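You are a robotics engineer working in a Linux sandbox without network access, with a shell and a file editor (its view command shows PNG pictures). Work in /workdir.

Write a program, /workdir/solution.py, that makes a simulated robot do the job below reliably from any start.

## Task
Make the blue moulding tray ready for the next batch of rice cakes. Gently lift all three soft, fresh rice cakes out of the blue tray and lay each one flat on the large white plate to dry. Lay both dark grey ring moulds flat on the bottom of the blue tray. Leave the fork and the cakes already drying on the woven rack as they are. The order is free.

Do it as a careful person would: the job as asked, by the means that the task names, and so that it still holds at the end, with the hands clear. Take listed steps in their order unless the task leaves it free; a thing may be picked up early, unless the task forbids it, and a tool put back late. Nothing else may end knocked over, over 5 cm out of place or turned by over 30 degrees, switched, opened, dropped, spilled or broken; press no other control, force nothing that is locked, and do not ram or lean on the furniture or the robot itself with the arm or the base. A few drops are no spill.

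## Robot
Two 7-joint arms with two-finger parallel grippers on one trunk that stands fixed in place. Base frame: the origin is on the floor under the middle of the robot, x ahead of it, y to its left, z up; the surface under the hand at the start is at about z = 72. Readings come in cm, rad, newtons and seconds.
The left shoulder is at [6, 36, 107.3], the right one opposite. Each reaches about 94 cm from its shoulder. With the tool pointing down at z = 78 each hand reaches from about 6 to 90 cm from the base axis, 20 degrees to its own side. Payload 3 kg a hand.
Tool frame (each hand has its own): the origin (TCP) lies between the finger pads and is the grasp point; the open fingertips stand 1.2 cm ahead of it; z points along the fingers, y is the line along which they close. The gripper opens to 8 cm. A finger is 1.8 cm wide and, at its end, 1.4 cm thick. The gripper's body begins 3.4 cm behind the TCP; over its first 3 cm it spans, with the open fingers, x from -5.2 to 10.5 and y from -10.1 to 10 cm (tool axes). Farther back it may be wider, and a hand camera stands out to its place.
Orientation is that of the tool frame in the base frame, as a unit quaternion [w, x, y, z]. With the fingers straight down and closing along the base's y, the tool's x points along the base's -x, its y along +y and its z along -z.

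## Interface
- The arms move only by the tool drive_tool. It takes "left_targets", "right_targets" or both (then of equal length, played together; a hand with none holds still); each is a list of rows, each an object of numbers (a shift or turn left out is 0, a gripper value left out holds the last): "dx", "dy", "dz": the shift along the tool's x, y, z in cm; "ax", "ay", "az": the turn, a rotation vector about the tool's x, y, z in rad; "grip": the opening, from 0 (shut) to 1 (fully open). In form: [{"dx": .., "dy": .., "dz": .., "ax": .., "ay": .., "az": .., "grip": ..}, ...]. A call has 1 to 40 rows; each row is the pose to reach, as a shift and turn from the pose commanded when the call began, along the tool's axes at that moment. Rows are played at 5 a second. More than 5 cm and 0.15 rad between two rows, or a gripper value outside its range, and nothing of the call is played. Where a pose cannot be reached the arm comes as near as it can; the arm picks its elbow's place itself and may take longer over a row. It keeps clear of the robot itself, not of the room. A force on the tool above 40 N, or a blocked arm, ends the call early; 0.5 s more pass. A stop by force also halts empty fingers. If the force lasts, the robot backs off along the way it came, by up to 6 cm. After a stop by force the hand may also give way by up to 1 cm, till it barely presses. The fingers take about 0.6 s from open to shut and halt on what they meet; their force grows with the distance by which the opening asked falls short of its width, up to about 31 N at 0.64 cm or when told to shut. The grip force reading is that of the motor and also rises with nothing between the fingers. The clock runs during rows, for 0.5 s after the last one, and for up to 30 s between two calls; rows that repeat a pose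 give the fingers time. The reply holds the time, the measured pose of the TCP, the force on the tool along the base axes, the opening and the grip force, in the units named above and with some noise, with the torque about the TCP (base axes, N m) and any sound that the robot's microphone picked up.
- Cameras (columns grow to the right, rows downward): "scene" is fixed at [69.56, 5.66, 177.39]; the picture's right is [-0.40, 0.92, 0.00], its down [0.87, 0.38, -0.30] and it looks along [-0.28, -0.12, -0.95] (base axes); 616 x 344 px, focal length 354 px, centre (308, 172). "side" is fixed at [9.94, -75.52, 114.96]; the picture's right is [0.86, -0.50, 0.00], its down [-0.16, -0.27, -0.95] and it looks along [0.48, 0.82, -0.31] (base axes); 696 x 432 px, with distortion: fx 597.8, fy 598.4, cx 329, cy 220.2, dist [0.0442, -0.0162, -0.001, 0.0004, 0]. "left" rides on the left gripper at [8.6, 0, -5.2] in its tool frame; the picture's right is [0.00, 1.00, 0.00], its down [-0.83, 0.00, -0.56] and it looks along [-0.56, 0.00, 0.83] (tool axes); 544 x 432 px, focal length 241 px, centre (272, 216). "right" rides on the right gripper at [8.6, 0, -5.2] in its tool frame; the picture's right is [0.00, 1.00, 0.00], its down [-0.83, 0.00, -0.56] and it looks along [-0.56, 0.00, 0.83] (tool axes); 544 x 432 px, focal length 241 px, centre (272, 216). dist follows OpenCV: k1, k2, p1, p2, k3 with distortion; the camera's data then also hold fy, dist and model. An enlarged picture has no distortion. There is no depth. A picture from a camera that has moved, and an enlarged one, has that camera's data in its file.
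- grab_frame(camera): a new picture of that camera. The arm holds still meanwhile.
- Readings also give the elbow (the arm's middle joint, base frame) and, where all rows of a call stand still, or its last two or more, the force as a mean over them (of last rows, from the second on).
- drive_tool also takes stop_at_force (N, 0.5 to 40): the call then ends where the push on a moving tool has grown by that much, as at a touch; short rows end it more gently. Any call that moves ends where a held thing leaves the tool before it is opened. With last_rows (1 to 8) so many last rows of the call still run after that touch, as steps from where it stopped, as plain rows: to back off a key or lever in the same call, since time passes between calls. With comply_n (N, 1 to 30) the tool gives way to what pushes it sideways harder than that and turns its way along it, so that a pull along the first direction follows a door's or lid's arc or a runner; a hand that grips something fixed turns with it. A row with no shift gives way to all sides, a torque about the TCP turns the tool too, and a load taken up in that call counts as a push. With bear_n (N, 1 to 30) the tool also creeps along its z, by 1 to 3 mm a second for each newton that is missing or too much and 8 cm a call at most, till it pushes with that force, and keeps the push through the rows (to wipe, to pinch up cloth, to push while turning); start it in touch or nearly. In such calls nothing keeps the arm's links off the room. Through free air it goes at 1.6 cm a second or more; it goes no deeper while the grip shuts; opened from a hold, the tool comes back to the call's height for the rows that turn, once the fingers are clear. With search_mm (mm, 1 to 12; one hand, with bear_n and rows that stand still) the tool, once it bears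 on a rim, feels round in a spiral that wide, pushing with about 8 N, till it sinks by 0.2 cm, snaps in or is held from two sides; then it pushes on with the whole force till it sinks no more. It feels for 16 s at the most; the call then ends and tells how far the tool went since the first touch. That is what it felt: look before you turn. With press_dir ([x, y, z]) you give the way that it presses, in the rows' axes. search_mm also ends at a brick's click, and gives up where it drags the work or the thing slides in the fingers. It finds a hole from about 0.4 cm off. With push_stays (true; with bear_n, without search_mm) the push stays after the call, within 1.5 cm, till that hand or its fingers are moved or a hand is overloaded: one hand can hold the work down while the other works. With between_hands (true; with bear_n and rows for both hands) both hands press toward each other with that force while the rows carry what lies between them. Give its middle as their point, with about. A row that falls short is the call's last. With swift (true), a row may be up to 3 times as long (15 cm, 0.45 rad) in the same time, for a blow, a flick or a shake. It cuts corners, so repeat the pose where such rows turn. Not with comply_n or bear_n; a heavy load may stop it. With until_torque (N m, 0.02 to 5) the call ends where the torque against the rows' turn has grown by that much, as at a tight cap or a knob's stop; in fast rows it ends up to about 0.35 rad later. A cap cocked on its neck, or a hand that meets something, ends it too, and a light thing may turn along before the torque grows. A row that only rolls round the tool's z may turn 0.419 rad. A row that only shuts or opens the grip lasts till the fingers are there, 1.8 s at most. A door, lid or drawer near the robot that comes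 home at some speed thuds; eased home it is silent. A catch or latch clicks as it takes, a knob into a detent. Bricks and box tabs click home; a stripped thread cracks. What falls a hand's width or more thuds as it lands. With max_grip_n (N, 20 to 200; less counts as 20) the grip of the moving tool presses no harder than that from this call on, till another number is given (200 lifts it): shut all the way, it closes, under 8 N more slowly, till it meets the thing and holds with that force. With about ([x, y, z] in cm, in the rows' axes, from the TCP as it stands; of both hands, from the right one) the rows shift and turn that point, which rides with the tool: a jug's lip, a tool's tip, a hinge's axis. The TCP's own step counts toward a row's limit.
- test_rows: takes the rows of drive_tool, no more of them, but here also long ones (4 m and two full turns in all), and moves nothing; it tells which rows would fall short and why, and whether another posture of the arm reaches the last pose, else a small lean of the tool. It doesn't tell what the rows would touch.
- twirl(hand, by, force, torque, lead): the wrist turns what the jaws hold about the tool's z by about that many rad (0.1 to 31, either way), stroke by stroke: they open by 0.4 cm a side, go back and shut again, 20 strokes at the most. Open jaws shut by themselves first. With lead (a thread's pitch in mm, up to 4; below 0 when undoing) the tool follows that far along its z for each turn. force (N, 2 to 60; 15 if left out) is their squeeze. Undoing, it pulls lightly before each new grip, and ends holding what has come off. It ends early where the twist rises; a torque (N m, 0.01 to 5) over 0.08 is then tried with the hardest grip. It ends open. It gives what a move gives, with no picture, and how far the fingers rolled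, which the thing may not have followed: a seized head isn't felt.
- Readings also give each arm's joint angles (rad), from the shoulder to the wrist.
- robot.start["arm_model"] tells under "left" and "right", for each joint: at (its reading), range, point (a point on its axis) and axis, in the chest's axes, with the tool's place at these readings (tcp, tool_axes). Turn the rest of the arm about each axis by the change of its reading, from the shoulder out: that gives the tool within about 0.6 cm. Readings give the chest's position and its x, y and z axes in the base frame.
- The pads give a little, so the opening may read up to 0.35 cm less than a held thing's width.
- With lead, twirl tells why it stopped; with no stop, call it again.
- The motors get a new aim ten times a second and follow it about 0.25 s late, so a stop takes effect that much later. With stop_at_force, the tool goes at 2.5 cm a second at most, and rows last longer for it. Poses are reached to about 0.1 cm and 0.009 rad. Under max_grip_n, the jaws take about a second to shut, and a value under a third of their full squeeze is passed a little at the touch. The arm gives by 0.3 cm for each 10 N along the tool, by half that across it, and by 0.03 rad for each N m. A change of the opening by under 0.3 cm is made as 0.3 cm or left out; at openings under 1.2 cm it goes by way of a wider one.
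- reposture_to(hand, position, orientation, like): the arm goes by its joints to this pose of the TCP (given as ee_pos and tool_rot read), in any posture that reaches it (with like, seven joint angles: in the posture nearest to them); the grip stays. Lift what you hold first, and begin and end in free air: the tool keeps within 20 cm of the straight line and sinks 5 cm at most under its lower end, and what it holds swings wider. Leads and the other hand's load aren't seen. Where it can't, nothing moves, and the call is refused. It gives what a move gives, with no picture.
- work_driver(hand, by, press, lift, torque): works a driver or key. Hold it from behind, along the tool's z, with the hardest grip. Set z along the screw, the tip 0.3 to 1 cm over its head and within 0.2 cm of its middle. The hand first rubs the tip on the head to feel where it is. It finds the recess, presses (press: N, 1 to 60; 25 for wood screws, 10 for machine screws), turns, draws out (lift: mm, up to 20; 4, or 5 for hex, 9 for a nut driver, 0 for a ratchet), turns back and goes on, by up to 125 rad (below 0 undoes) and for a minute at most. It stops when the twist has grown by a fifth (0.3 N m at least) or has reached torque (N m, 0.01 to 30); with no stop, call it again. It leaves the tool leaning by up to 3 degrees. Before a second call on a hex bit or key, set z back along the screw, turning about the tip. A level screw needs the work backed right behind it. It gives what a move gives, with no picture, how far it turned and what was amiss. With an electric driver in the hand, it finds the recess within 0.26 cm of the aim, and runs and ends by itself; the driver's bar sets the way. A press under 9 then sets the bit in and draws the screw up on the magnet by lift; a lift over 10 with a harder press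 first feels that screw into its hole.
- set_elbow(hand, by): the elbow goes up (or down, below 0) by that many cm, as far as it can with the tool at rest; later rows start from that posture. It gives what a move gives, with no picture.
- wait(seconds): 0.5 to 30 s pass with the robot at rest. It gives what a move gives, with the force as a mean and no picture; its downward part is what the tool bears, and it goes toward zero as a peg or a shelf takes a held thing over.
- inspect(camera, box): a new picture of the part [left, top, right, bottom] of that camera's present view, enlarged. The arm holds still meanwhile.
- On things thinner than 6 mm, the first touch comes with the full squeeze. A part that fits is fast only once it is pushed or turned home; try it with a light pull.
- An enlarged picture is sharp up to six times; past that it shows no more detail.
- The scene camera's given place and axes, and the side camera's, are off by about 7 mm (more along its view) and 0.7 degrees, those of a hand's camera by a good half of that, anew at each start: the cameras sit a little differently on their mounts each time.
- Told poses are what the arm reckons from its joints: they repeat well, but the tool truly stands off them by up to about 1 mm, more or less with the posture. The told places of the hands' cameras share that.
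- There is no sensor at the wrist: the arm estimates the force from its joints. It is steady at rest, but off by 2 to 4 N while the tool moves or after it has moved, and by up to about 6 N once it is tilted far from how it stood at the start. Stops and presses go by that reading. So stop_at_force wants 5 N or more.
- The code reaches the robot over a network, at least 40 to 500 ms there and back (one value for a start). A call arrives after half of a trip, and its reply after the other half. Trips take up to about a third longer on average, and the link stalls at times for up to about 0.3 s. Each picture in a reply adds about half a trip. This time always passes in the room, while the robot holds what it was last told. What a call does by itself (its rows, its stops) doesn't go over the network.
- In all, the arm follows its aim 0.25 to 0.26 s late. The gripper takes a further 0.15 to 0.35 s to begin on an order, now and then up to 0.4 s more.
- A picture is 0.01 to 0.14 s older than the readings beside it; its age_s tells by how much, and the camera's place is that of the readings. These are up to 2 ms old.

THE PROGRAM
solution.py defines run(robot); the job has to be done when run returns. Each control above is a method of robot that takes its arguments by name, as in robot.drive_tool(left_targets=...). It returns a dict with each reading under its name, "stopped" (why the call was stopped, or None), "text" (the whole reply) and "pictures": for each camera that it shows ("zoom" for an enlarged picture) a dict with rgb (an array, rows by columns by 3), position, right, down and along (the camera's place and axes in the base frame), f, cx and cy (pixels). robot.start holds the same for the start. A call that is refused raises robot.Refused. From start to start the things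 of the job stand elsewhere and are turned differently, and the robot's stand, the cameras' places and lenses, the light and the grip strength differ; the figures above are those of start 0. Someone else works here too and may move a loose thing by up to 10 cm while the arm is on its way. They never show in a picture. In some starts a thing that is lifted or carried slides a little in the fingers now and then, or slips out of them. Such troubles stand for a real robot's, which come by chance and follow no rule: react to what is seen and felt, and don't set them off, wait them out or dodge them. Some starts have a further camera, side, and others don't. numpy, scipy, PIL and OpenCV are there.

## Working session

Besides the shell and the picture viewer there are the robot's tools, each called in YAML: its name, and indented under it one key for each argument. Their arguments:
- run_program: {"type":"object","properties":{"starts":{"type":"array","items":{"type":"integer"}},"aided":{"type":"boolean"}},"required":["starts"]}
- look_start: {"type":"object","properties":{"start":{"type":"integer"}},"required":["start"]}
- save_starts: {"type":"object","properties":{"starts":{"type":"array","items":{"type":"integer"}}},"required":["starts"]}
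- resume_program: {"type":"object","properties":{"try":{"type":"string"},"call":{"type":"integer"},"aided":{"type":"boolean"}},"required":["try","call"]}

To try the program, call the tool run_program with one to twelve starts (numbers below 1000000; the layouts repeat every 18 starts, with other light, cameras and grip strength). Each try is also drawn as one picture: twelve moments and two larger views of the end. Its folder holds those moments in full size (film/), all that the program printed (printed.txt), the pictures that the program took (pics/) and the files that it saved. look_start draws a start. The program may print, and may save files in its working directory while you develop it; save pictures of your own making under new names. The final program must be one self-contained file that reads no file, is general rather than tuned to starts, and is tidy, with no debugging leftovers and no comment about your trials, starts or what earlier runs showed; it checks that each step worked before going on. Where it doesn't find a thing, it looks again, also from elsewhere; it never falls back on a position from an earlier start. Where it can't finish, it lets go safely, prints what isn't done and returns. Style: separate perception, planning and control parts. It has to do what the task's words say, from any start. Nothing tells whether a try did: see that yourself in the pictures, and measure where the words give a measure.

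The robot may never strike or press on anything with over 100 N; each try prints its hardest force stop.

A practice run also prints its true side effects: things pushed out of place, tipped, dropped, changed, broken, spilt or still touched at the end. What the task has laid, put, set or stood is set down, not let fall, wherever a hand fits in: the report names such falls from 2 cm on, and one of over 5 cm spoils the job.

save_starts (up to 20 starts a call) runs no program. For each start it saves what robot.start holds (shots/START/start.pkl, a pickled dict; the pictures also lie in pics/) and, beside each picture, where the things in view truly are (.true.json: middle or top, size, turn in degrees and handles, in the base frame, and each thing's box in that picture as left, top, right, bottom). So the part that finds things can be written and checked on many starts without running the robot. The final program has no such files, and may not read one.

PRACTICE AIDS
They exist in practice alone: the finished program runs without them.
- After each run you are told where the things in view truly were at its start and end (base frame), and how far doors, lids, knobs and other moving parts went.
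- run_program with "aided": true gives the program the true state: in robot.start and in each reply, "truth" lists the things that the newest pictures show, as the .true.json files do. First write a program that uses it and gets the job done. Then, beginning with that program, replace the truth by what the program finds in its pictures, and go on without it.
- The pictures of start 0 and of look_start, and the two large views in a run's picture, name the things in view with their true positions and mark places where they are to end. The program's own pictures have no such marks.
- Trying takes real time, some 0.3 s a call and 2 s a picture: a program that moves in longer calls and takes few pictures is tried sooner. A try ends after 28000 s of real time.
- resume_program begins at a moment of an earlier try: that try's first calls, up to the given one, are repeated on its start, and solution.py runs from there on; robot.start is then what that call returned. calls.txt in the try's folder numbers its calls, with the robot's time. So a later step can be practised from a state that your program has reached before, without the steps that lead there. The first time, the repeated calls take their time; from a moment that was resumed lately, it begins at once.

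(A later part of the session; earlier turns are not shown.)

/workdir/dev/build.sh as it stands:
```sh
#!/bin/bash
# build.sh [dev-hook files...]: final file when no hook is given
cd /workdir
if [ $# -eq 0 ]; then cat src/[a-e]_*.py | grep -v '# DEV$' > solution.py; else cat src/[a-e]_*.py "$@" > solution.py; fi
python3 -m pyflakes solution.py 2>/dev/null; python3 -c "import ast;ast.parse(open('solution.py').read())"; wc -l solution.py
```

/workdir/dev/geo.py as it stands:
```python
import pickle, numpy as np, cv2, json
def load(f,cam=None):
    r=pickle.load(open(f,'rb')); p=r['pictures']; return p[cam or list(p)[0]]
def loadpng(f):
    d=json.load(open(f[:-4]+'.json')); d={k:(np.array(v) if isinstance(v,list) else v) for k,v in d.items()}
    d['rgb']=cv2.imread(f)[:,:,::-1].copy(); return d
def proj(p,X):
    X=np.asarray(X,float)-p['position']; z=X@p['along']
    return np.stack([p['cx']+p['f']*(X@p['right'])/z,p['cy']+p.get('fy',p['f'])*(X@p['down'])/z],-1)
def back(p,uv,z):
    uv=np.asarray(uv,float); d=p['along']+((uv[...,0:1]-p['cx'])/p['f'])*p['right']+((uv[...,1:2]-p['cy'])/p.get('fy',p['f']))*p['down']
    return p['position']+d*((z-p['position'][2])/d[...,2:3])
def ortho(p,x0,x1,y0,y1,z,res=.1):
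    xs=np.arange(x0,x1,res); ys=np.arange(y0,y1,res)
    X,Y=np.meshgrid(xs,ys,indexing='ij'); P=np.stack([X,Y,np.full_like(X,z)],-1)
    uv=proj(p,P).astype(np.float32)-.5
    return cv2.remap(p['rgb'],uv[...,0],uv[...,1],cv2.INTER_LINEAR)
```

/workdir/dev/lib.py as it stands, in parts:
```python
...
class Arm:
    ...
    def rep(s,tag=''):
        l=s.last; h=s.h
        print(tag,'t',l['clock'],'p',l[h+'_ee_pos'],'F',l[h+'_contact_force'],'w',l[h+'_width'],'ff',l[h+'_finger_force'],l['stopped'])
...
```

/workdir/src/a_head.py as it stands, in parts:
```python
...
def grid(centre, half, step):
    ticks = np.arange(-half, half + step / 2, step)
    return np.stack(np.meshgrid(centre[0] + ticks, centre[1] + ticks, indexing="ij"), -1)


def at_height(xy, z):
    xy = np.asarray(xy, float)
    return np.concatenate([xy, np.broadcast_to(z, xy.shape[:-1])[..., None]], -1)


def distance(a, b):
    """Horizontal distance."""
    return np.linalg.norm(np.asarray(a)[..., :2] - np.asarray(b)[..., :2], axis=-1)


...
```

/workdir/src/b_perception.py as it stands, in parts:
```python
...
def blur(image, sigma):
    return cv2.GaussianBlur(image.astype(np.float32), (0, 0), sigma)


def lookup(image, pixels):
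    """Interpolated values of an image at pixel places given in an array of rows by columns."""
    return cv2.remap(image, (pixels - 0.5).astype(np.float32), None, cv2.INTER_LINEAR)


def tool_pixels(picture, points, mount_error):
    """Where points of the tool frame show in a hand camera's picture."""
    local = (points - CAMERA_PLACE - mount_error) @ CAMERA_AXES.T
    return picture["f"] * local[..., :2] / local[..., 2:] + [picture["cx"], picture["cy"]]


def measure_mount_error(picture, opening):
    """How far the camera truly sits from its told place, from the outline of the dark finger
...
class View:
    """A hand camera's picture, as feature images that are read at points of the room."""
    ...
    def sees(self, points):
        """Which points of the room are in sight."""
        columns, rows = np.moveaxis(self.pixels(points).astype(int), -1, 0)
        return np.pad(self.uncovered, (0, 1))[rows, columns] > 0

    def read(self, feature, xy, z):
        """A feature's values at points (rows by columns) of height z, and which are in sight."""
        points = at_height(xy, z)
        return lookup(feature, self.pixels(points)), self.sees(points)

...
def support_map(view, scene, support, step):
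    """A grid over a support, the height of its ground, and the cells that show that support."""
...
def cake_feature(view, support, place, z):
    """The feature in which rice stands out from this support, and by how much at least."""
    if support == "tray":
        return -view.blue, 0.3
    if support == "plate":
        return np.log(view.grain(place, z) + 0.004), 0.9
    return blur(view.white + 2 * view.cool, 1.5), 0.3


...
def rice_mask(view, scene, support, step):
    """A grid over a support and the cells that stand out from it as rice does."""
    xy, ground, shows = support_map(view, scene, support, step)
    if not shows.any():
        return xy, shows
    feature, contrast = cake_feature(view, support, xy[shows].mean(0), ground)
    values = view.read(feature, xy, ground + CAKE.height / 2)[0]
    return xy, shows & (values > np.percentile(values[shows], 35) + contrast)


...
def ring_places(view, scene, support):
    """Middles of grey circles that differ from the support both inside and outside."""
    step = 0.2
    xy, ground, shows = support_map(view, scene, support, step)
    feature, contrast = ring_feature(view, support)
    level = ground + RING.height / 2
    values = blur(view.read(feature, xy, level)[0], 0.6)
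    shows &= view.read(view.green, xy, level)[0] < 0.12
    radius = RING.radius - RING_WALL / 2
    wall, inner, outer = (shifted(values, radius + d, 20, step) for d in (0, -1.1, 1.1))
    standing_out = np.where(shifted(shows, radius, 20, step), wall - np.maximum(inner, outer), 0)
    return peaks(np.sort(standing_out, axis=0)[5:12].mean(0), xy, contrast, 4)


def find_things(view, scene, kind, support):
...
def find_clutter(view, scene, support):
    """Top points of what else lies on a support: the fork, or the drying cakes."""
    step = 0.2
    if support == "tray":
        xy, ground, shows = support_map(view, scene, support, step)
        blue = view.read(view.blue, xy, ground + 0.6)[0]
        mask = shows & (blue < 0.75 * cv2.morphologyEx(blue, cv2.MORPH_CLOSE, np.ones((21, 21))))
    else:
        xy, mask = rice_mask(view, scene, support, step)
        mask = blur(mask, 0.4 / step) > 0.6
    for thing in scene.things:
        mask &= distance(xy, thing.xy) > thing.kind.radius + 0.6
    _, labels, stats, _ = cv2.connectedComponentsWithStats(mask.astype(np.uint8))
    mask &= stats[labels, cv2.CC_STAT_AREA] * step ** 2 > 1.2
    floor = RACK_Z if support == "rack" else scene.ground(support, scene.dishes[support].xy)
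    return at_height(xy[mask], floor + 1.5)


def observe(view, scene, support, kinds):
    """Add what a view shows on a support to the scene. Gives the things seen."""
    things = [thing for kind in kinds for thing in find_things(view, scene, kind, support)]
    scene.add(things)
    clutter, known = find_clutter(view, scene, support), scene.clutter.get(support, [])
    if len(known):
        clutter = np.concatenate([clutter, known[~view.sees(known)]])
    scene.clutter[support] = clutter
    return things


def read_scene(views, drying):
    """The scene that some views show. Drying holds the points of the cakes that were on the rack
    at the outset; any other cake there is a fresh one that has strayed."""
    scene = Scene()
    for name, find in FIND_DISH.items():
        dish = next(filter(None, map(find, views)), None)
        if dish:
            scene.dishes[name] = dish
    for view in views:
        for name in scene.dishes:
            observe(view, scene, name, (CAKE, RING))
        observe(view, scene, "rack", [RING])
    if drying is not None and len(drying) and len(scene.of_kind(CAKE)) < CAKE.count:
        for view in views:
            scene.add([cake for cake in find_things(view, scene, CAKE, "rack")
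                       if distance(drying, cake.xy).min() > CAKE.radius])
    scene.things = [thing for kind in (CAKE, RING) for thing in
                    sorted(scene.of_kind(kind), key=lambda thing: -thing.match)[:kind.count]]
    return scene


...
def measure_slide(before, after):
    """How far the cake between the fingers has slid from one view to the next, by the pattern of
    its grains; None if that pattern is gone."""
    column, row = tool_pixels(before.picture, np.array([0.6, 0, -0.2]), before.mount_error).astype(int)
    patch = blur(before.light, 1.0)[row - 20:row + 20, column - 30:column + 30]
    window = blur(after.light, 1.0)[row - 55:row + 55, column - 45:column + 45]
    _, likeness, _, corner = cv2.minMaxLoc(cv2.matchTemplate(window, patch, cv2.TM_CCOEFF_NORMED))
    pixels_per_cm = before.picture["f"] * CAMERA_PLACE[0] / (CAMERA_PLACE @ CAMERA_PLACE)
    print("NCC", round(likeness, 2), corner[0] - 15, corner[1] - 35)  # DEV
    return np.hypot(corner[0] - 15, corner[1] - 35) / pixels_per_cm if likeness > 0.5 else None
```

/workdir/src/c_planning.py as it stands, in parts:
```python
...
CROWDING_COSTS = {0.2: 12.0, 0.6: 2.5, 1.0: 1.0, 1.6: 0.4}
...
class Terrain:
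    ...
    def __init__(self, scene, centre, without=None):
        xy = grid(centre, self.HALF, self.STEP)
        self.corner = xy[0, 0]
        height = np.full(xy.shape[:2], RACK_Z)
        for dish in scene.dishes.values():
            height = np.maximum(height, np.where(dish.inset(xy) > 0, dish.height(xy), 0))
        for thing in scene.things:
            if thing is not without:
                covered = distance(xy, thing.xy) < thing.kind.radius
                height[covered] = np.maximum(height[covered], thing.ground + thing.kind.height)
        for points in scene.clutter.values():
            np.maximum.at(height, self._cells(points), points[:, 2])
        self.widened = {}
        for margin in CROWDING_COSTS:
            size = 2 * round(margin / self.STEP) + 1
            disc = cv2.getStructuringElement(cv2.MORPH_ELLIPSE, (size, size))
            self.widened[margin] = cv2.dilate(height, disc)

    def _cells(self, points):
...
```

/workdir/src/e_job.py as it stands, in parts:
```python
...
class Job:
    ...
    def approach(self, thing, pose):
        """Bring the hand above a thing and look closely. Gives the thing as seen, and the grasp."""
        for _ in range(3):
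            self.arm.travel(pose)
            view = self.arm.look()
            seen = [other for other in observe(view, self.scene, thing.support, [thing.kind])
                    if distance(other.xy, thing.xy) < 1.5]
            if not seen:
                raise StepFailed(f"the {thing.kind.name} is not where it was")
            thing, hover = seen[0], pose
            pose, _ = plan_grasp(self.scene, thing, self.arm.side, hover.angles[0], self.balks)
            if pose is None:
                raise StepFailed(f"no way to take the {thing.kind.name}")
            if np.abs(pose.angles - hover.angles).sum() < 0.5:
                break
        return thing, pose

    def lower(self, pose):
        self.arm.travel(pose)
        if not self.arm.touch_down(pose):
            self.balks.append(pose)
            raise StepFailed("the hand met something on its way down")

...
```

View /workdir/dev/m.png

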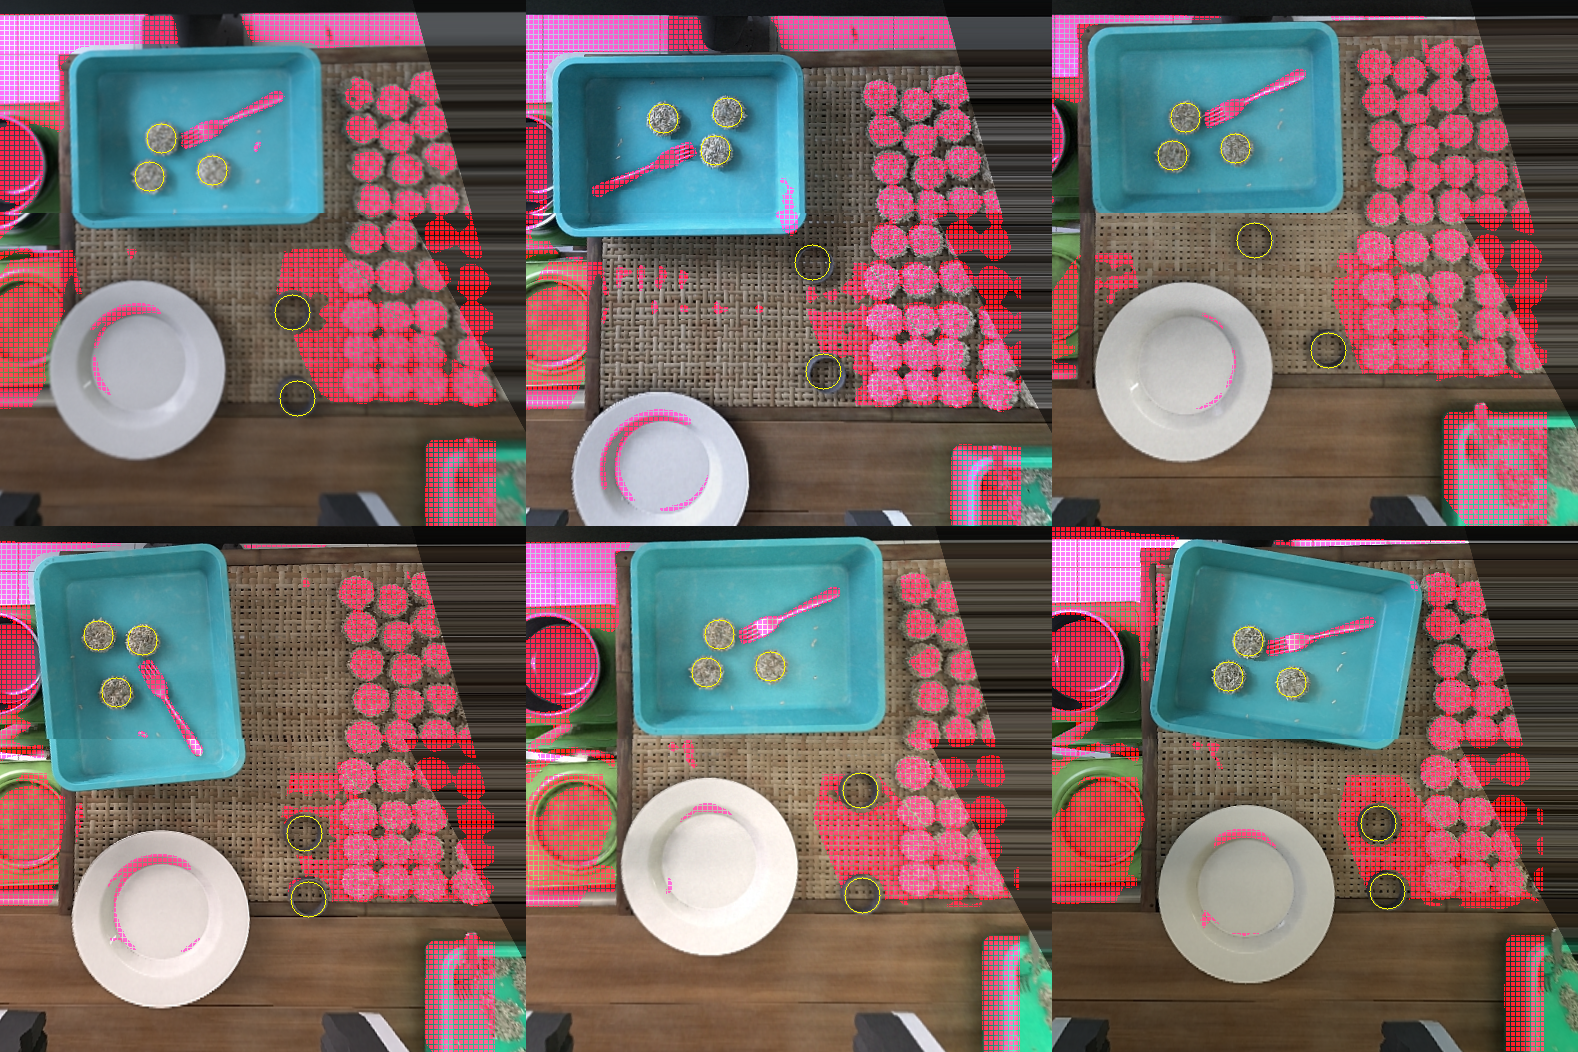

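```bash
cd /workdir && cat > dev/tcol.py <<'EOF'
import sys,glob,time; sys.path.insert(0,'dev')
import geo,pickle,numpy as np
exec(''.join(open(f).read() for f in sorted(glob.glob('src/[a-e]_*.py'))))
np.set_printoptions(precision=2,suppress=True,linewidth=220)
for d in sorted(glob.glob('runs/005_start*')):
  for n in ('lfar','lring0'):
    r=pickle.load(open(f'{d}/{n}.pkl','rb')); p=list(r['pictures'].values())[0]
    v=View(p,measure_mount_error(p,8.)[0],8.)
    T=lambda name:np.array([t.get('centre',t.get('top')) for t in r['truth'] if t['name']==name])
    dry=T('drying rice cake'); ring=T('ring mould'); 
    if not len(dry): continue
    xy=grid(ring[0],25,.2)
    m_r=(distance(xy[:,:,None],dry).min(-1)<1.6)
    m_k=(xy[...,0]>56)&(xy[...,0]<76)&(xy[...,1]<dry[:,1].min()-4)&(distance(xy[:,:,None],ring).min(-1)>4.5)
    for pl in T('dinner plate'): m_k&=distance(xy,pl)>17
    m_k&=xy[...,1]>0
    out=[]
    for f in (v.cool,v.white,v.green,v.light):
        a,s=v.read(f,xy,72.7); a=blur(a,2.5)
        out+=[np.percentile(a[m&s],[5,50,95]) if (m&s).any() else np.zeros(3) for m in (m_r,m_k)]
    px=tool_pixels(p,np.array([[1.0,5.3,-1.6],[1.0,-5.3,-1.6]]),v.mount_error).astype(int)
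    print(d[-2:],n[:4],'cool',out[0],out[1],'white',out[2],out[3],'g',out[4][1].round(2),out[5][1].round(2),'finger',v.cool[px[:,1],px[:,0]])
EOF
python3 dev/tcol.py
```

```text
19 lfar cool [-0.14 -0.12 -0.1 ] [-0.31 -0.26 -0.22] white [4.73 4.81 4.88] [4.32 4.45 4.54] g -0.03 -0.09 finger [ 0.16 -0.02]
19 lrin cool [-0.13 -0.11 -0.08] [-0.33 -0.27 -0.23] white [4.58 4.94 5.05] [4.52 4.66 4.76] g -0.03 -0.1 finger [0.12 0.09]
20 lfar cool [-0.19 -0.18 -0.16] [-0.37 -0.33 -0.28] white [4.9  4.99 5.04] [4.3  4.56 4.67] g -0.05 -0.11 finger [0.07 0.02]
20 lrin cool [-0.19 -0.17 -0.15] [-0.38 -0.34 -0.28] white [4.51 4.98 5.07] [4.19 4.53 4.61] g -0.05 -0.12 finger [ 0.02 -0.03]
21 lfar cool [-0.09 -0.07 -0.06] [-0.26 -0.21 -0.17] white [4.93 5.02 5.07] [4.44 4.6  4.71] g -0.01 -0.07 finger [0.17 0.1 ]
21 lrin cool [-0.09 -0.07 -0.06] [-0.26 -0.21 -0.16] white [4.62 4.94 5.02] [4.25 4.46 4.61] g -0.01 -0.07 finger [0.17 0.11]
23 lfar cool [-0.    0.01  0.02] [-0.18 -0.13 -0.08] white [5.07 5.15 5.21] [4.49 4.76 4.86] g -0.01 -0.06 finger [0.21 0.22]
23 lrin cool [0.   0.01 0.03] [-0.19 -0.14 -0.09] white [5.11 5.2  5.27] [4.34 4.76 4.86] g -0.01 -0.06 finger [0.   0.15]
25 lfar cool [-0.16 -0.15 -0.13] [-0.33 -0.28 -0.24] white [4.74 4.82 4.87] [4.26 4.4  4.52] g -0.05 -0.11 finger [ 0.12 -0.01]
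25 lrin cool [-0.16 -0.15 -0.1 ] [-0.35 -0.3  -0.25] white [4.26 4.7  4.81] [4.18 4.4  4.49] g -0.05 -0.12 finger [0.19 0.06]
26 lfar cool [-0.14 -0.13 -0.12] [-0.33 -0.28 -0.23] white [4.99 5.05 5.1 ] [4.31 4.53 4.66] g -0.04 -0.1 finger [0.1  0.06]
26 lrin cool [-0.15 -0.14 -0.13] [-0.3  -0.27 -0.23] white [4.54 4.97 5.06] [3.98 4.45 4.54] g -0.04 -0.1 finger [0.09 0.03]
27 lfar cool [-0.19 -0.17 -0.16] [-0.36 -0.32 -0.28] white [4.87 4.98 5.04] [4.46 4.62 4.7 ] g -0.04 -0.1 finger [ 0.09 -0.02]
27 lrin cool [-0.19 -0.18 -0.16] [-0.37 -0.33 -0.28] white [4.8  4.99 5.08] [4.36 4.64 4.77] g -0.04 -0.1 finger [ 0.08 -0.06]
29 lfar cool [-0.22 -0.16 -0.13] [-0.34 -0.29 -0.23] white [4.73 4.86 4.95] [4.33 4.5  4.61] g -0.02 -0.08 finger [0.12 0.09]
29 lrin cool [-0.2  -0.14 -0.11] [-0.35 -0.27 -0.2 ] white [4.76 4.87 4.96] [4.21 4.41 4.56] g -0.02 -0.07 finger [0.19 0.09]
30 lfar cool [-0.24 -0.23 -0.22] [-0.42 -0.38 -0.33] white [4.97 5.05 5.11] [4.57 4.69 4.77] g -0.09 -0.16 finger [-0.01 -0.08]
30 lrin cool [-0.24 -0.23 -0.21] [-0.44 -0.38 -0.34] white [4.35 4.98 5.04] [4.31 4.62 4.7 ] g -0.09 -0.16 finger [ 0.   -0.08]
31 lfar cool [-0.18 -0.17 -0.16] [-0.35 -0.3  -0.26] white [4.84 4.93 5.01] [4.16 4.42 4.6 ] g -0.08 -0.13 finger [0.06 0.03]
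31 lrin cool [-0.19 -0.18 -0.16] [-0.37 -0.31  0.76] white [4.67 4.91 4.99] [4.29 4.53 4.72] g -0.08 -0.14 finger [0.06 0.03]
34 lfar cool [-0.26 -0.24 -0.22] [-0.44 -0.38 -0.34] white [4.65 4.74 4.78] [4.14 4.32 4.44] g -0.08 -0.14 finger [ 0.06 -0.  ]
34 lrin cool [-0.26 -0.24 -0.21] [-0.47 -0.4  -0.35] white [4.26 4.78 4.82] [4.33 4.49 4.6 ] g -0.09 -0.16 finger [0.05 0.06]
35 lfar cool [-0.33 -0.3  -0.27] [-0.49 -0.43 -0.38] white [4.63 4.74 4.83] [4.14 4.31 4.43] g -0.13 -0.19 finger [ 0.03 -0.12]
35 lrin cool [-0.31 -0.27 -0.23] [-0.54 -0.47 -0.41] white [4.22 4.78 4.93] [3.91 4.35 4.47] g -0.12 -0.21 finger [ 0.04 -0.06]
```

```bash
cd /workdir && python3 - <<'EOF'
s=open('/workdir/src/b_perception.py').read()
s=s.replace('''    return blur(view.white + 2 * view.cool, 1.5), 0.3
''','''    return blur(view.cool, 1.5), 0.11
''')
s=s.replace('''    values = view.read(feature, xy, ground + CAKE.height / 2)[0]
    return xy, shows & (values > np.percentile(values[shows], 35) + contrast)
''','''    level = ground + CAKE.height / 2
    values = view.read(feature, xy, level)[0]
    if support == "rack":
        grain = blur(view.read(view.grain(xy[shows].mean(0), ground), xy, level)[0], 0.8 / step)
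        shows &= grain > 0.3 * np.percentile(grain[shows], 85)
        shows &= values < np.percentile(values[shows], 30) + 3 * contrast
    return xy, shows & (values > np.percentile(values[shows], 30) + contrast)
''')
s=s.replace('''    step = 0.2
    if support == "tray":
        xy, ground, shows = support_map(view, scene, support, step)
        blue = view.read(view.blue, xy, ground + 0.6)[0]
        mask = shows & (blue < 0.75 * cv2.morphologyEx(blue, cv2.MORPH_CLOSE, np.ones((21, 21))))
    else:
        xy, mask = rice_mask(view, scene, support, step)
        mask = blur(mask, 0.4 / step) > 0.6
''','''    step = 0.25
    if support == "plate":
        return np.zeros((0, 3))
    if support == "tray":
        xy, ground, shows = support_map(view, scene, support, step)
        blue = view.read(view.blue, xy, ground + 0.6)[0]
        mask = shows & (blue < 0.75 * cv2.morphologyEx(blue, cv2.MORPH_CLOSE, np.ones((17, 17))))
    else:
        xy, mask = rice_mask(view, scene, support, step)
        mask, ground = cv2.morphologyEx((blur(mask, 1.5) > 0.5).astype(np.uint8), cv2.MORPH_OPEN,
                                        disc(1.2, step)) > 0, RACK_Z
''')
s=s.replace('''    floor = RACK_Z if support == "rack" else scene.ground(support, scene.dishes[support].xy)
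    return at_height(xy[mask], floor + 1.5)
''','''    return at_height(xy[mask], ground + 1.5)
''')
s=s.replace('''def lookup(''','''def disc(radius, step):
    return cv2.getStructuringElement(cv2.MORPH_ELLIPSE, (2 * round(radius / step) + 1,) * 2)


def lookup(''')
open('/workdir/src/b_perception.py','w').write(s)
s=open('/workdir/src/c_planning.py').read()
s=s.replace('''        self.widened = {}
        for margin in CROWDING_COSTS:
            size = 2 * round(margin / self.STEP) + 1
            disc = cv2.getStructuringElement(cv2.MORPH_ELLIPSE, (size, size))
            self.widened[margin] = cv2.dilate(height, disc)
''','''        self.widened = {margin: cv2.dilate(height, disc(margin, self.STEP))
                        for margin in CROWDING_COSTS}
''')
open('/workdir/src/c_planning.py','w').write(s)
EOF
python3 dev/tc.py 2 8
```

```text
(no output)
```

View /workdir/dev/m.png

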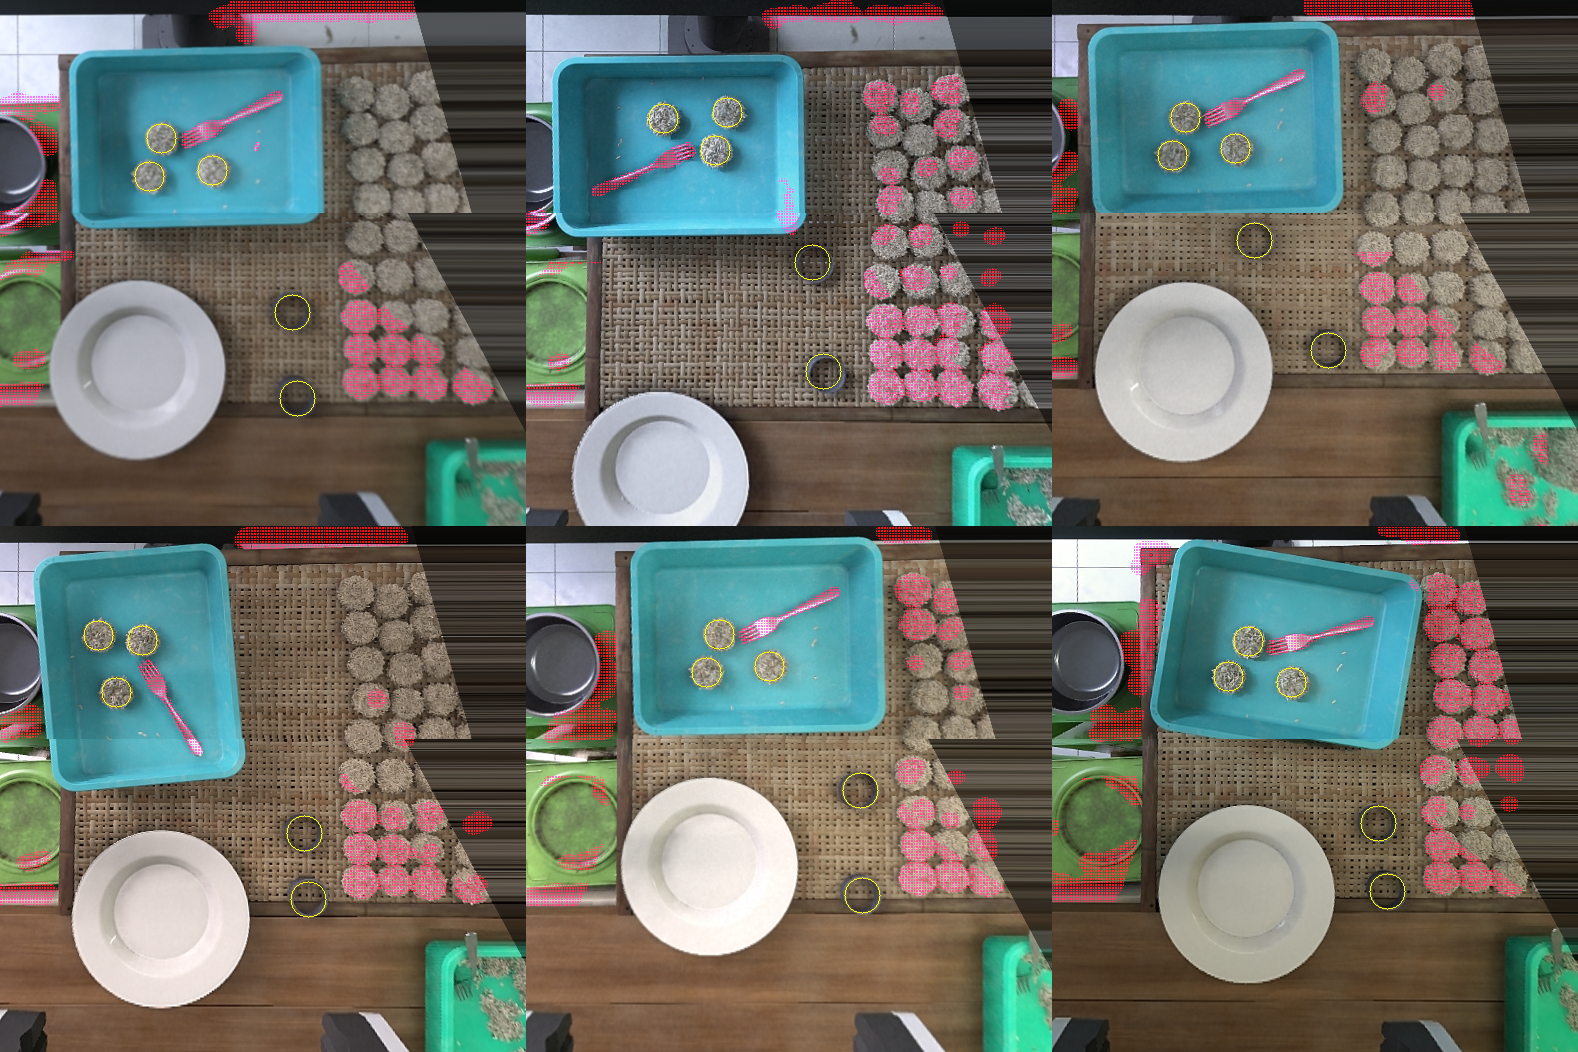

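```bash
cd /workdir && python3 - <<'EOF'
s=open('/workdir/src/b_perception.py').read()
s=s.replace('''    return blur(view.cool, 1.5), 0.11
''','''    return blur(view.white + 2 * view.cool, 1.5), 0.3
''')
s=s.replace('''        shows &= grain > 0.3 * np.percentile(grain[shows], 85)
        shows &= values < np.percentile(values[shows], 30) + 3 * contrast
    return xy, shows & (values > np.percentile(values[shows], 30) + contrast)
''','''        shows &= grain > 0.3 * np.percentile(grain[shows], 85)
        shows &= view.read(view.green, xy, level)[0] < 0.08
    return xy, shows & (values > np.percentile(values[shows], 35) + contrast)
''')
open('/workdir/src/b_perception.py','w').write(s)
EOF
python3 dev/tc.py 2 8
```

```text
(no output)
```

View /workdir/dev/m.png

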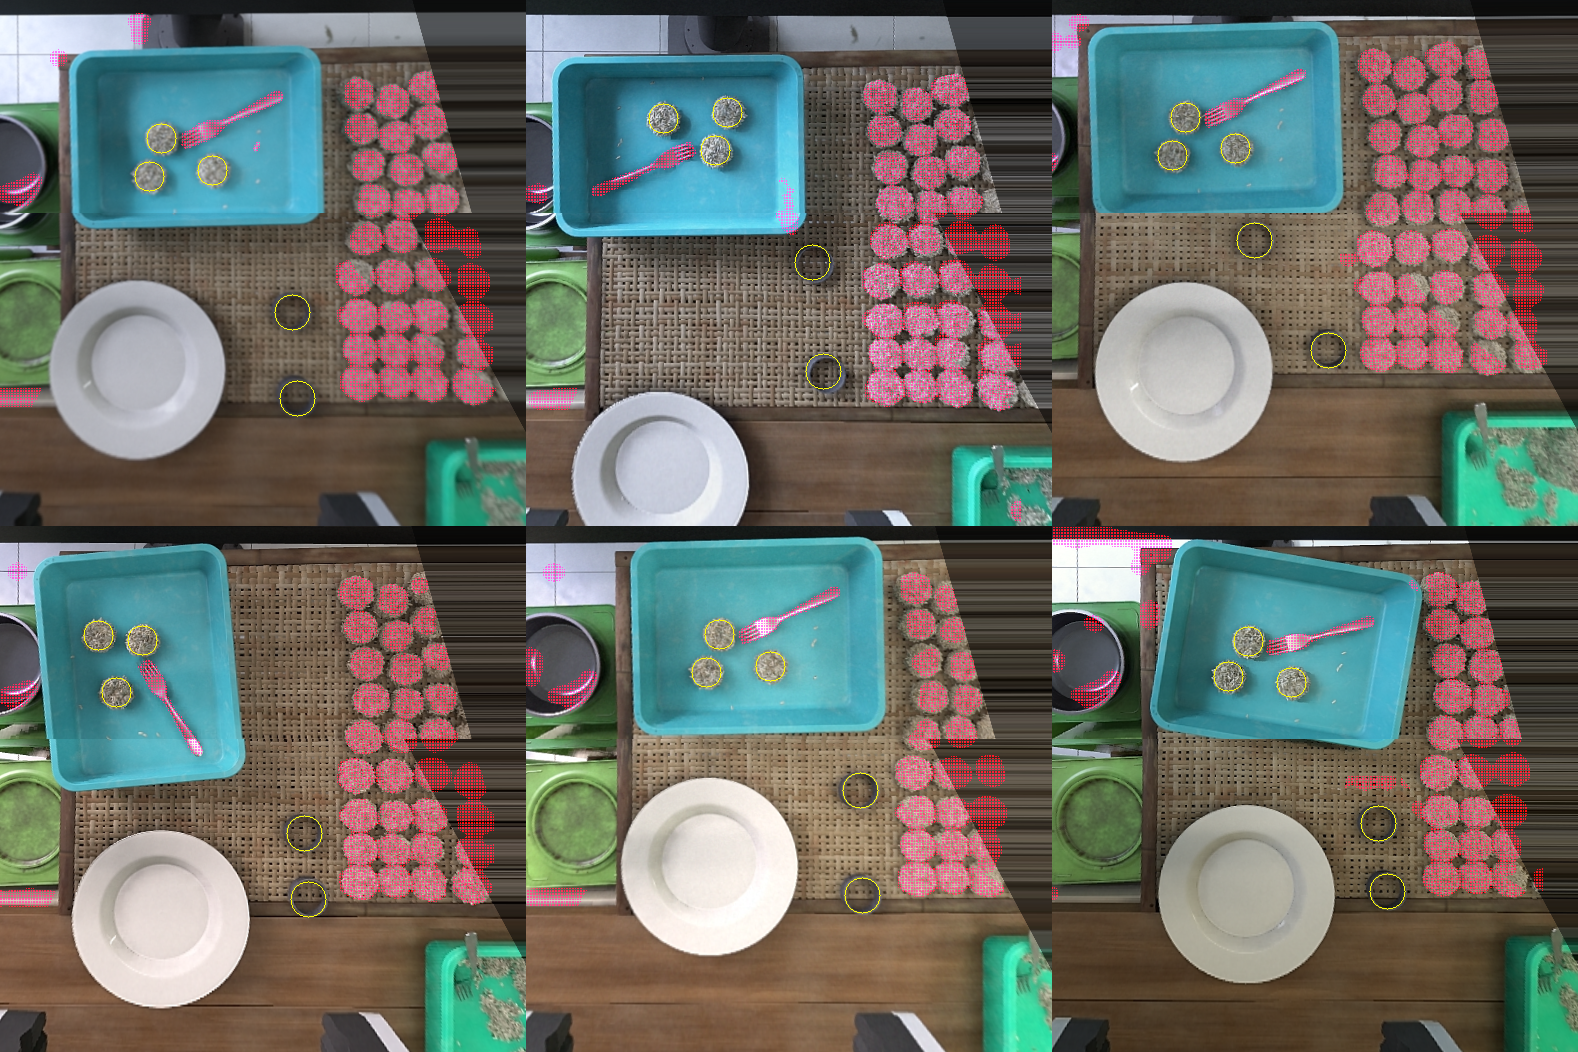

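```bash
cd /workdir && python3 - <<'EOF'
s=open('/workdir/src/b_perception.py').read()
s=s.replace("disc(1.2, step)) > 0","disc(1.6, step)) > 0")
a=s.index('def observe('); b=s.index('def read_scene(')
s=s[:a]+'''def observe(view, scene, support, kinds, close=False):
    """Add what a view shows on a support to the scene. Gives the things seen. From close by the
    drying cakes lie in the hand's shadow, so they are kept as they were known."""
    things = [thing for kind in kinds for thing in find_things(view, scene, kind, support)]
    scene.add(things)
    if not (close and support == "rack"):
        clutter, known = find_clutter(view, scene, support), scene.clutter.get(support, [])
        if len(known):
            clutter = np.concatenate([clutter, known[~view.sees(known)]])
        scene.clutter[support] = clutter
    return things


'''+s[b:]
s=s.replace('''    print("NCC", round(likeness, 2), corner[0] - 15, corner[1] - 35)  # DEV
''','''    LOG("NCC", round(likeness, 2), corner[0] - 15, corner[1] - 35)  # DEV
''')
open('/workdir/src/b_perception.py','w').write(s)
s=open('/workdir/src/e_job.py').read()
s=s.replace("observe(view, self.scene, thing.support, [thing.kind])","observe(view, self.scene, thing.support, [thing.kind], True)")
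open('/workdir/src/e_job.py','w').write(s)
EOF
cat > dev/hook.py <<'EOF'


# ---- dev hook
import pickle, traceback, time as _time
np.set_printoptions(precision=2, suppress=True, linewidth=200)
_log = []
def LOG(*a):
    _log.append(' '.join(str(x) for x in a))
    with open('log.txt', 'a') as f: f.write(_log[-1] + '\n')
class _Spy:
    def __init__(s, r): s.r = r; s.n = 0; s.start = r.start; s.Refused = r.Refused
    def grab_frame(s, camera):
        s.n += 1; rep = s.r.grab_frame(camera=camera)
        t = [(x['name'][:5], x.get('centre', x.get('top'))) for x in rep.get('truth', []) if 'drying' not in x['name']]
        LOG(s.n, 'LOOK', camera, t)
        return rep
    def drive_tool(s, **k):
        s.n += 1; rep = s.r.drive_tool(**k); h = 'left' if 'left_targets' in k else 'right'
        q = Rotation.from_quat(np.roll(rep[h + '_tool_rot'], -1)).as_matrix()
        a = Rotation.from_matrix(q * [-1, 1, -1]).as_euler('ZYX') * [1, -1, 1]
        LOG(s.n, 't', rep['clock'], h[0], len(k[h + '_targets']), {x: y for x, y in k.items() if 'targets' not in x} or '', rep[h + '_ee_pos'], a, 'F', rep[h + '_contact_force'], 'w', rep[h + '_width'], rep[h + '_finger_force'], (rep['stopped'] or '')[:110], [l for l in rep['text'].split('\n') if 'sound' in l.lower() or 'short' in l.lower()] or '')
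        return rep
def _wrap(name, fmt):
    f = globals()[name]
    def g(*a, **k):
        t = _time.process_time(); r = f(*a, **k); LOG('  ', name, fmt(r, *a), 'cpu %.1f' % (_time.process_time() - t)); return r
    globals()[name] = g
_th = lambda ts: [(t.kind.name[:4], t.support, str(t.xy), round(float(t.match), 2)) for t in ts]
_wrap('read_scene', lambda r, *a: (r.dishes, _th(r.things)))
_wrap('plan_grasp', lambda r, *a: r)
_wrap('plan_set_down', lambda r, *a: r)
_wrap('confirm_dish', lambda r, v, sc, n: (r, sc.dishes[n]))
_wrap('measure_mount_error', lambda r, *a: r)
_obs = observe
def observe(view, scene, support, kinds, close=False):
    r = _obs(view, scene, support, kinds, close)
    if view.position[2] < 100: LOG('   observe', support, _th(r), len(scene.clutter.get(support, [])))
    return r
_run = run
_print = print
def print(*a): LOG('PRINT', *a); _print(*a)
def run(robot):
    try: _run(_Spy(robot))
    except Exception:
        LOG(traceback.format_exc()); raise
EOF
dev/build.sh dev/hook.py
```

```text
1134 solution.py
```

run_program:
  starts: [0,19,23]
  aided: true

```text
start 0: the program ran to its end; ended at 660 s after 360 calls; force stops 0; side effects: fresh cake was dropped, not set down; fresh rice cake was let fall 5 cm into its place; picture: runs/006_start0/film.png
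truly, at the start (base frame, cm): fresh rice cake middle [33.3, -3.2, 73.0]; dinner plate middle [65.2, -6.1, 73.2], turned -171.0 degrees; fresh rice cake middle [39.4, -5.2, 73.0]; fresh rice cake middle [38.7, 5.1, 73.0]; ring mould middle [57.8, 18.1, 72.6], turned 65.0 degrees; blue tray top [33.8, 2.1, 72.3], turned -89.0 degrees; ring mould middle [69.0, 18.6, 72.6], turned -34.0 degrees; drying rice cake middle [55.6, 34.0, 72.7], turned -154.0 degrees; drying rice cake middle [55.7, 28.1, 72.7], turned 67.0 degrees; drying rice cake middle [49.4, 29.3, 72.7], turned -82.0 degrees; drying rice cake middle [49.2, 35.1, 72.7], turned 144.0 degrees; drying rice cake middle [62.1, 34.2, 72.7], turned -110.0 degrees; drying rice cake middle [62.0, 28.6, 72.7], turned 154.0 degrees; drying rice cake middle [55.3, 40.2, 72.7], turned -164.0 degrees; drying rice cake middle [49.0, 41.0, 72.7], turned -48.0 degrees; drying rice cake middle [43.5, 30.5, 72.8], turned 43.0 degrees
truly, at the end (base frame, cm): fresh rice cake middle [69.1, -3.6, 73.3]; dinner plate middle [67.5, -0.2, 73.2], turned -171.0 degrees; fresh rice cake middle [39.9, -4.6, 72.8]; fresh rice cake middle [69.4, 3.4, 73.3]; ring mould middle [38.7, 6.7, 72.9], turned 13.0 degrees; blue tray top [33.9, 2.1, 72.3], turned -89.0 degrees; ring mould middle [28.8, -5.6, 72.9], turned 8.0 degrees; drying rice cake middle [44.0, 46.9, 72.7], turned -128.0 degrees; drying rice cake middle [43.4, 41.4, 72.7], turned 30.0 degrees; drying rice cake middle [50.0, 46.6, 72.8], turned 173.0 degrees; drying rice cake middle [49.0, 41.0, 72.7], turned -48.0 degrees; drying rice cake middle [44.2, 52.9, 72.7], turned 74.0 degrees; drying rice cake middle [37.6, 47.1, 72.7], turned -136.0 degrees; drying rice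 cake middle [44.0, 36.1, 72.7], turned -156.0 degrees; drying rice cake middle [36.9, 41.4, 72.7], turned -90.0 degrees; drying rice cake middle [50.8, 52.8, 72.7], turned -121.0 degrees
Looking again: the rice cake did not come up with the hand.
Looking again: the rice cake did not come up with the hand.
Looking again: the rice cake did not come up with the hand.
Looking again: the rice cake did not come up with the hand.
Looking again: the rice cake did not come up with the hand.
Looking again: the rice cake did not come up with the hand.
Looking again: the ring mould could not be brought to the tray.
Looking again: no way to take a ring mould.
Not done: a rice cake does not lie well in the plate.

start 19: the program ran to its end; ended at 534 s after 281 calls; force stops 0; side effects: none; picture: runs/006_start19/film.png
truly, at the start (base frame, cm): fresh rice cake middle [33.3, -13.2, 73.0]; dinner plate middle [75.1, -11.8, 73.5], turned 4.0 degrees; fresh rice cake middle [39.4, -15.2, 73.0]; fresh rice cake middle [38.7, -4.9, 73.0]; ring mould middle [53.8, -2.3, 72.6], turned 61.0 degrees; blue tray top [33.8, -8.0, 72.3], turned -89.0 degrees; ring mould middle [74.9, 10.2, 72.8], turned -97.0 degrees; drying rice cake middle [62.1, 24.2, 72.7], turned -110.0 degrees; drying rice cake middle [62.0, 18.6, 72.7], turned 154.0 degrees; drying rice cake middle [67.3, 23.9, 72.8], turned -97.0 degrees; drying rice cake middle [67.4, 18.7, 72.8], turned -113.0 degrees; drying rice cake middle [55.6, 24.0, 72.7], turned -154.0 degrees; drying rice cake middle [55.7, 18.1, 72.7], turned 67.0 degrees; drying rice cake middle [62.0, 29.6, 72.7], turned -11.0 degrees; drying rice cake middle [67.3, 29.2, 72.8], turned 6.0 degrees; drying rice cake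 middle [55.3, 30.2, 72.7], turned -164.0 degrees
truly, at the end (base frame, cm): fresh rice cake middle [77.5, -15.4, 73.6]; dinner plate middle [74.9, -11.8, 73.5], turned 4.0 degrees; fresh rice cake middle [39.8, -15.2, 72.8]; fresh rice cake middle [77.3, -8.3, 73.6]; ring mould middle [38.7, -2.4, 72.9], turned 51.0 degrees; blue tray top [34.2, -7.6, 72.3], turned -89.0 degrees; ring mould middle [29.3, -17.1, 72.9], turned -106.0 degrees; drying rice cake middle [44.2, 42.9, 72.7], turned 74.0 degrees; drying rice cake middle [42.7, 48.6, 72.8], turned 8.0 degrees; drying rice cake middle [49.1, 48.5, 72.8], turned -76.0 degrees; drying rice cake middle [50.9, 42.8, 72.7], turned -121.0 degrees; drying rice cake middle [38.1, 43.2, 72.7], turned -101.0 degrees; drying rice cake middle [44.0, 36.9, 72.7], turned -128.0 degrees; drying rice cake middle [43.4, 53.9, 72.7], turned -162.0 degrees; drying rice cake middle [36.4, 48.6, 72.7], turned 80.0 degrees; drying rice cake middle [50.0, 36.6, 72.8], turned 173.0 degrees
Looking again: the rice cake did not come up with the hand.
Looking again: the rice cake did not come up with the hand.
Looking again: the rice cake did not come up with the hand.
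Looking again: the rice cake did not come up with the hand.
Looking again: the rice cake did not come up with the hand.
Looking again: the rice cake did not come up with the hand.
Looking again: the rice cake did not come up with the hand.
Not done: a rice cake does not lie well in the plate.

start 23: the program ran to its end; ended at 343 s after 186 calls; force stops 0; side effects: none; picture: runs/006_start23/film.png
truly, at the start (base frame, cm): fresh rice cake middle [40.1, -3.5, 73.1]; dinner plate middle [90.6, -12.2, 73.4], turned 121.0 degrees; fresh rice cake middle [33.9, -1.6, 73.0]; fresh rice cake middle [34.9, -12.1, 73.1]; ring mould middle [57.9, 12.0, 72.6], turned 76.0 degrees; blue tray top [39.7, -9.0, 72.4], turned 91.0 degrees; ring mould middle [75.4, 13.9, 72.6], turned -58.0 degrees; drying rice cake middle [60.6, 29.0, 72.7], turned -154.0 degrees; drying rice cake middle [60.7, 23.1, 72.7], turned 67.0 degrees; drying rice cake middle [67.1, 29.2, 72.7], turned -110.0 degrees; drying rice cake middle [67.0, 23.6, 72.7], turned 154.0 degrees; drying rice cake middle [54.4, 24.3, 72.7], turned -82.0 degrees; drying rice cake middle [54.2, 30.1, 72.7], turned 144.0 degrees; drying rice cake middle [60.3, 35.2, 72.7], turned -164.0 degrees; drying rice cake middle [67.0, 34.7, 72.7], turned -11.0 degrees; drying rice cake middle [72.3, 28.9, 72.8], turned -97.0 degrees
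truly, at the end (base frame, cm): fresh rice cake middle [40.1, -3.6, 73.1]; dinner plate middle [90.6, -12.2, 73.4], turned 121.0 degrees; fresh rice cake middle [33.9, -1.6, 73.0]; fresh rice cake middle [87.8, -10.0, 73.5]; ring mould middle [44.4, 1.2, 72.9], turned 78.0 degrees; blue tray top [39.7, -9.0, 72.4], turned 91.0 degrees; ring mould middle [34.4, -11.6, 73.1], turned -59.0 degrees; drying rice cake middle [42.6, 42.1, 72.7], turned -136.0 degrees; drying rice cake middle [49.0, 41.9, 72.7], turned -128.0 degrees; drying rice cake middle [49.2, 47.9, 72.7], turned 74.0 degrees; drying rice cake middle [41.9, 36.4, 72.7], turned -90.0 degrees; drying rice cake middle [48.4, 36.4, 72.7], turned 30.0 degrees; drying rice cake middle [36.3, 40.8, 72.8], turned -41.0 degrees; drying rice cake middle [55.0, 41.6, 72.8], turned 173.0 degrees; drying rice cake middle [55.8, 47.8, 72.7], turned -121.0 degrees; drying rice cake middle [54.1, 53.5, 72.8], turned -76.0 degrees
Looking again: no free place in reach for a rice cake.
Looking again: no free place in reach for a rice cake.
Looking again: no free place in reach for a rice cake.
Looking again: no free place in reach for a rice cake.
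Looking again: no free place in reach for a rice cake.
Looking again: no free place in reach for a rice cake.
Looking again: no free place in reach for a rice cake.
Looking again: no free place in reach for a rice cake.
Looking again: the ring mould could not be brought to the tray.
Looking again: no free place in reach for a ring mould.
Not done: a rice cake does not lie well in the plate; a rice cake does not lie well in the plate.
```

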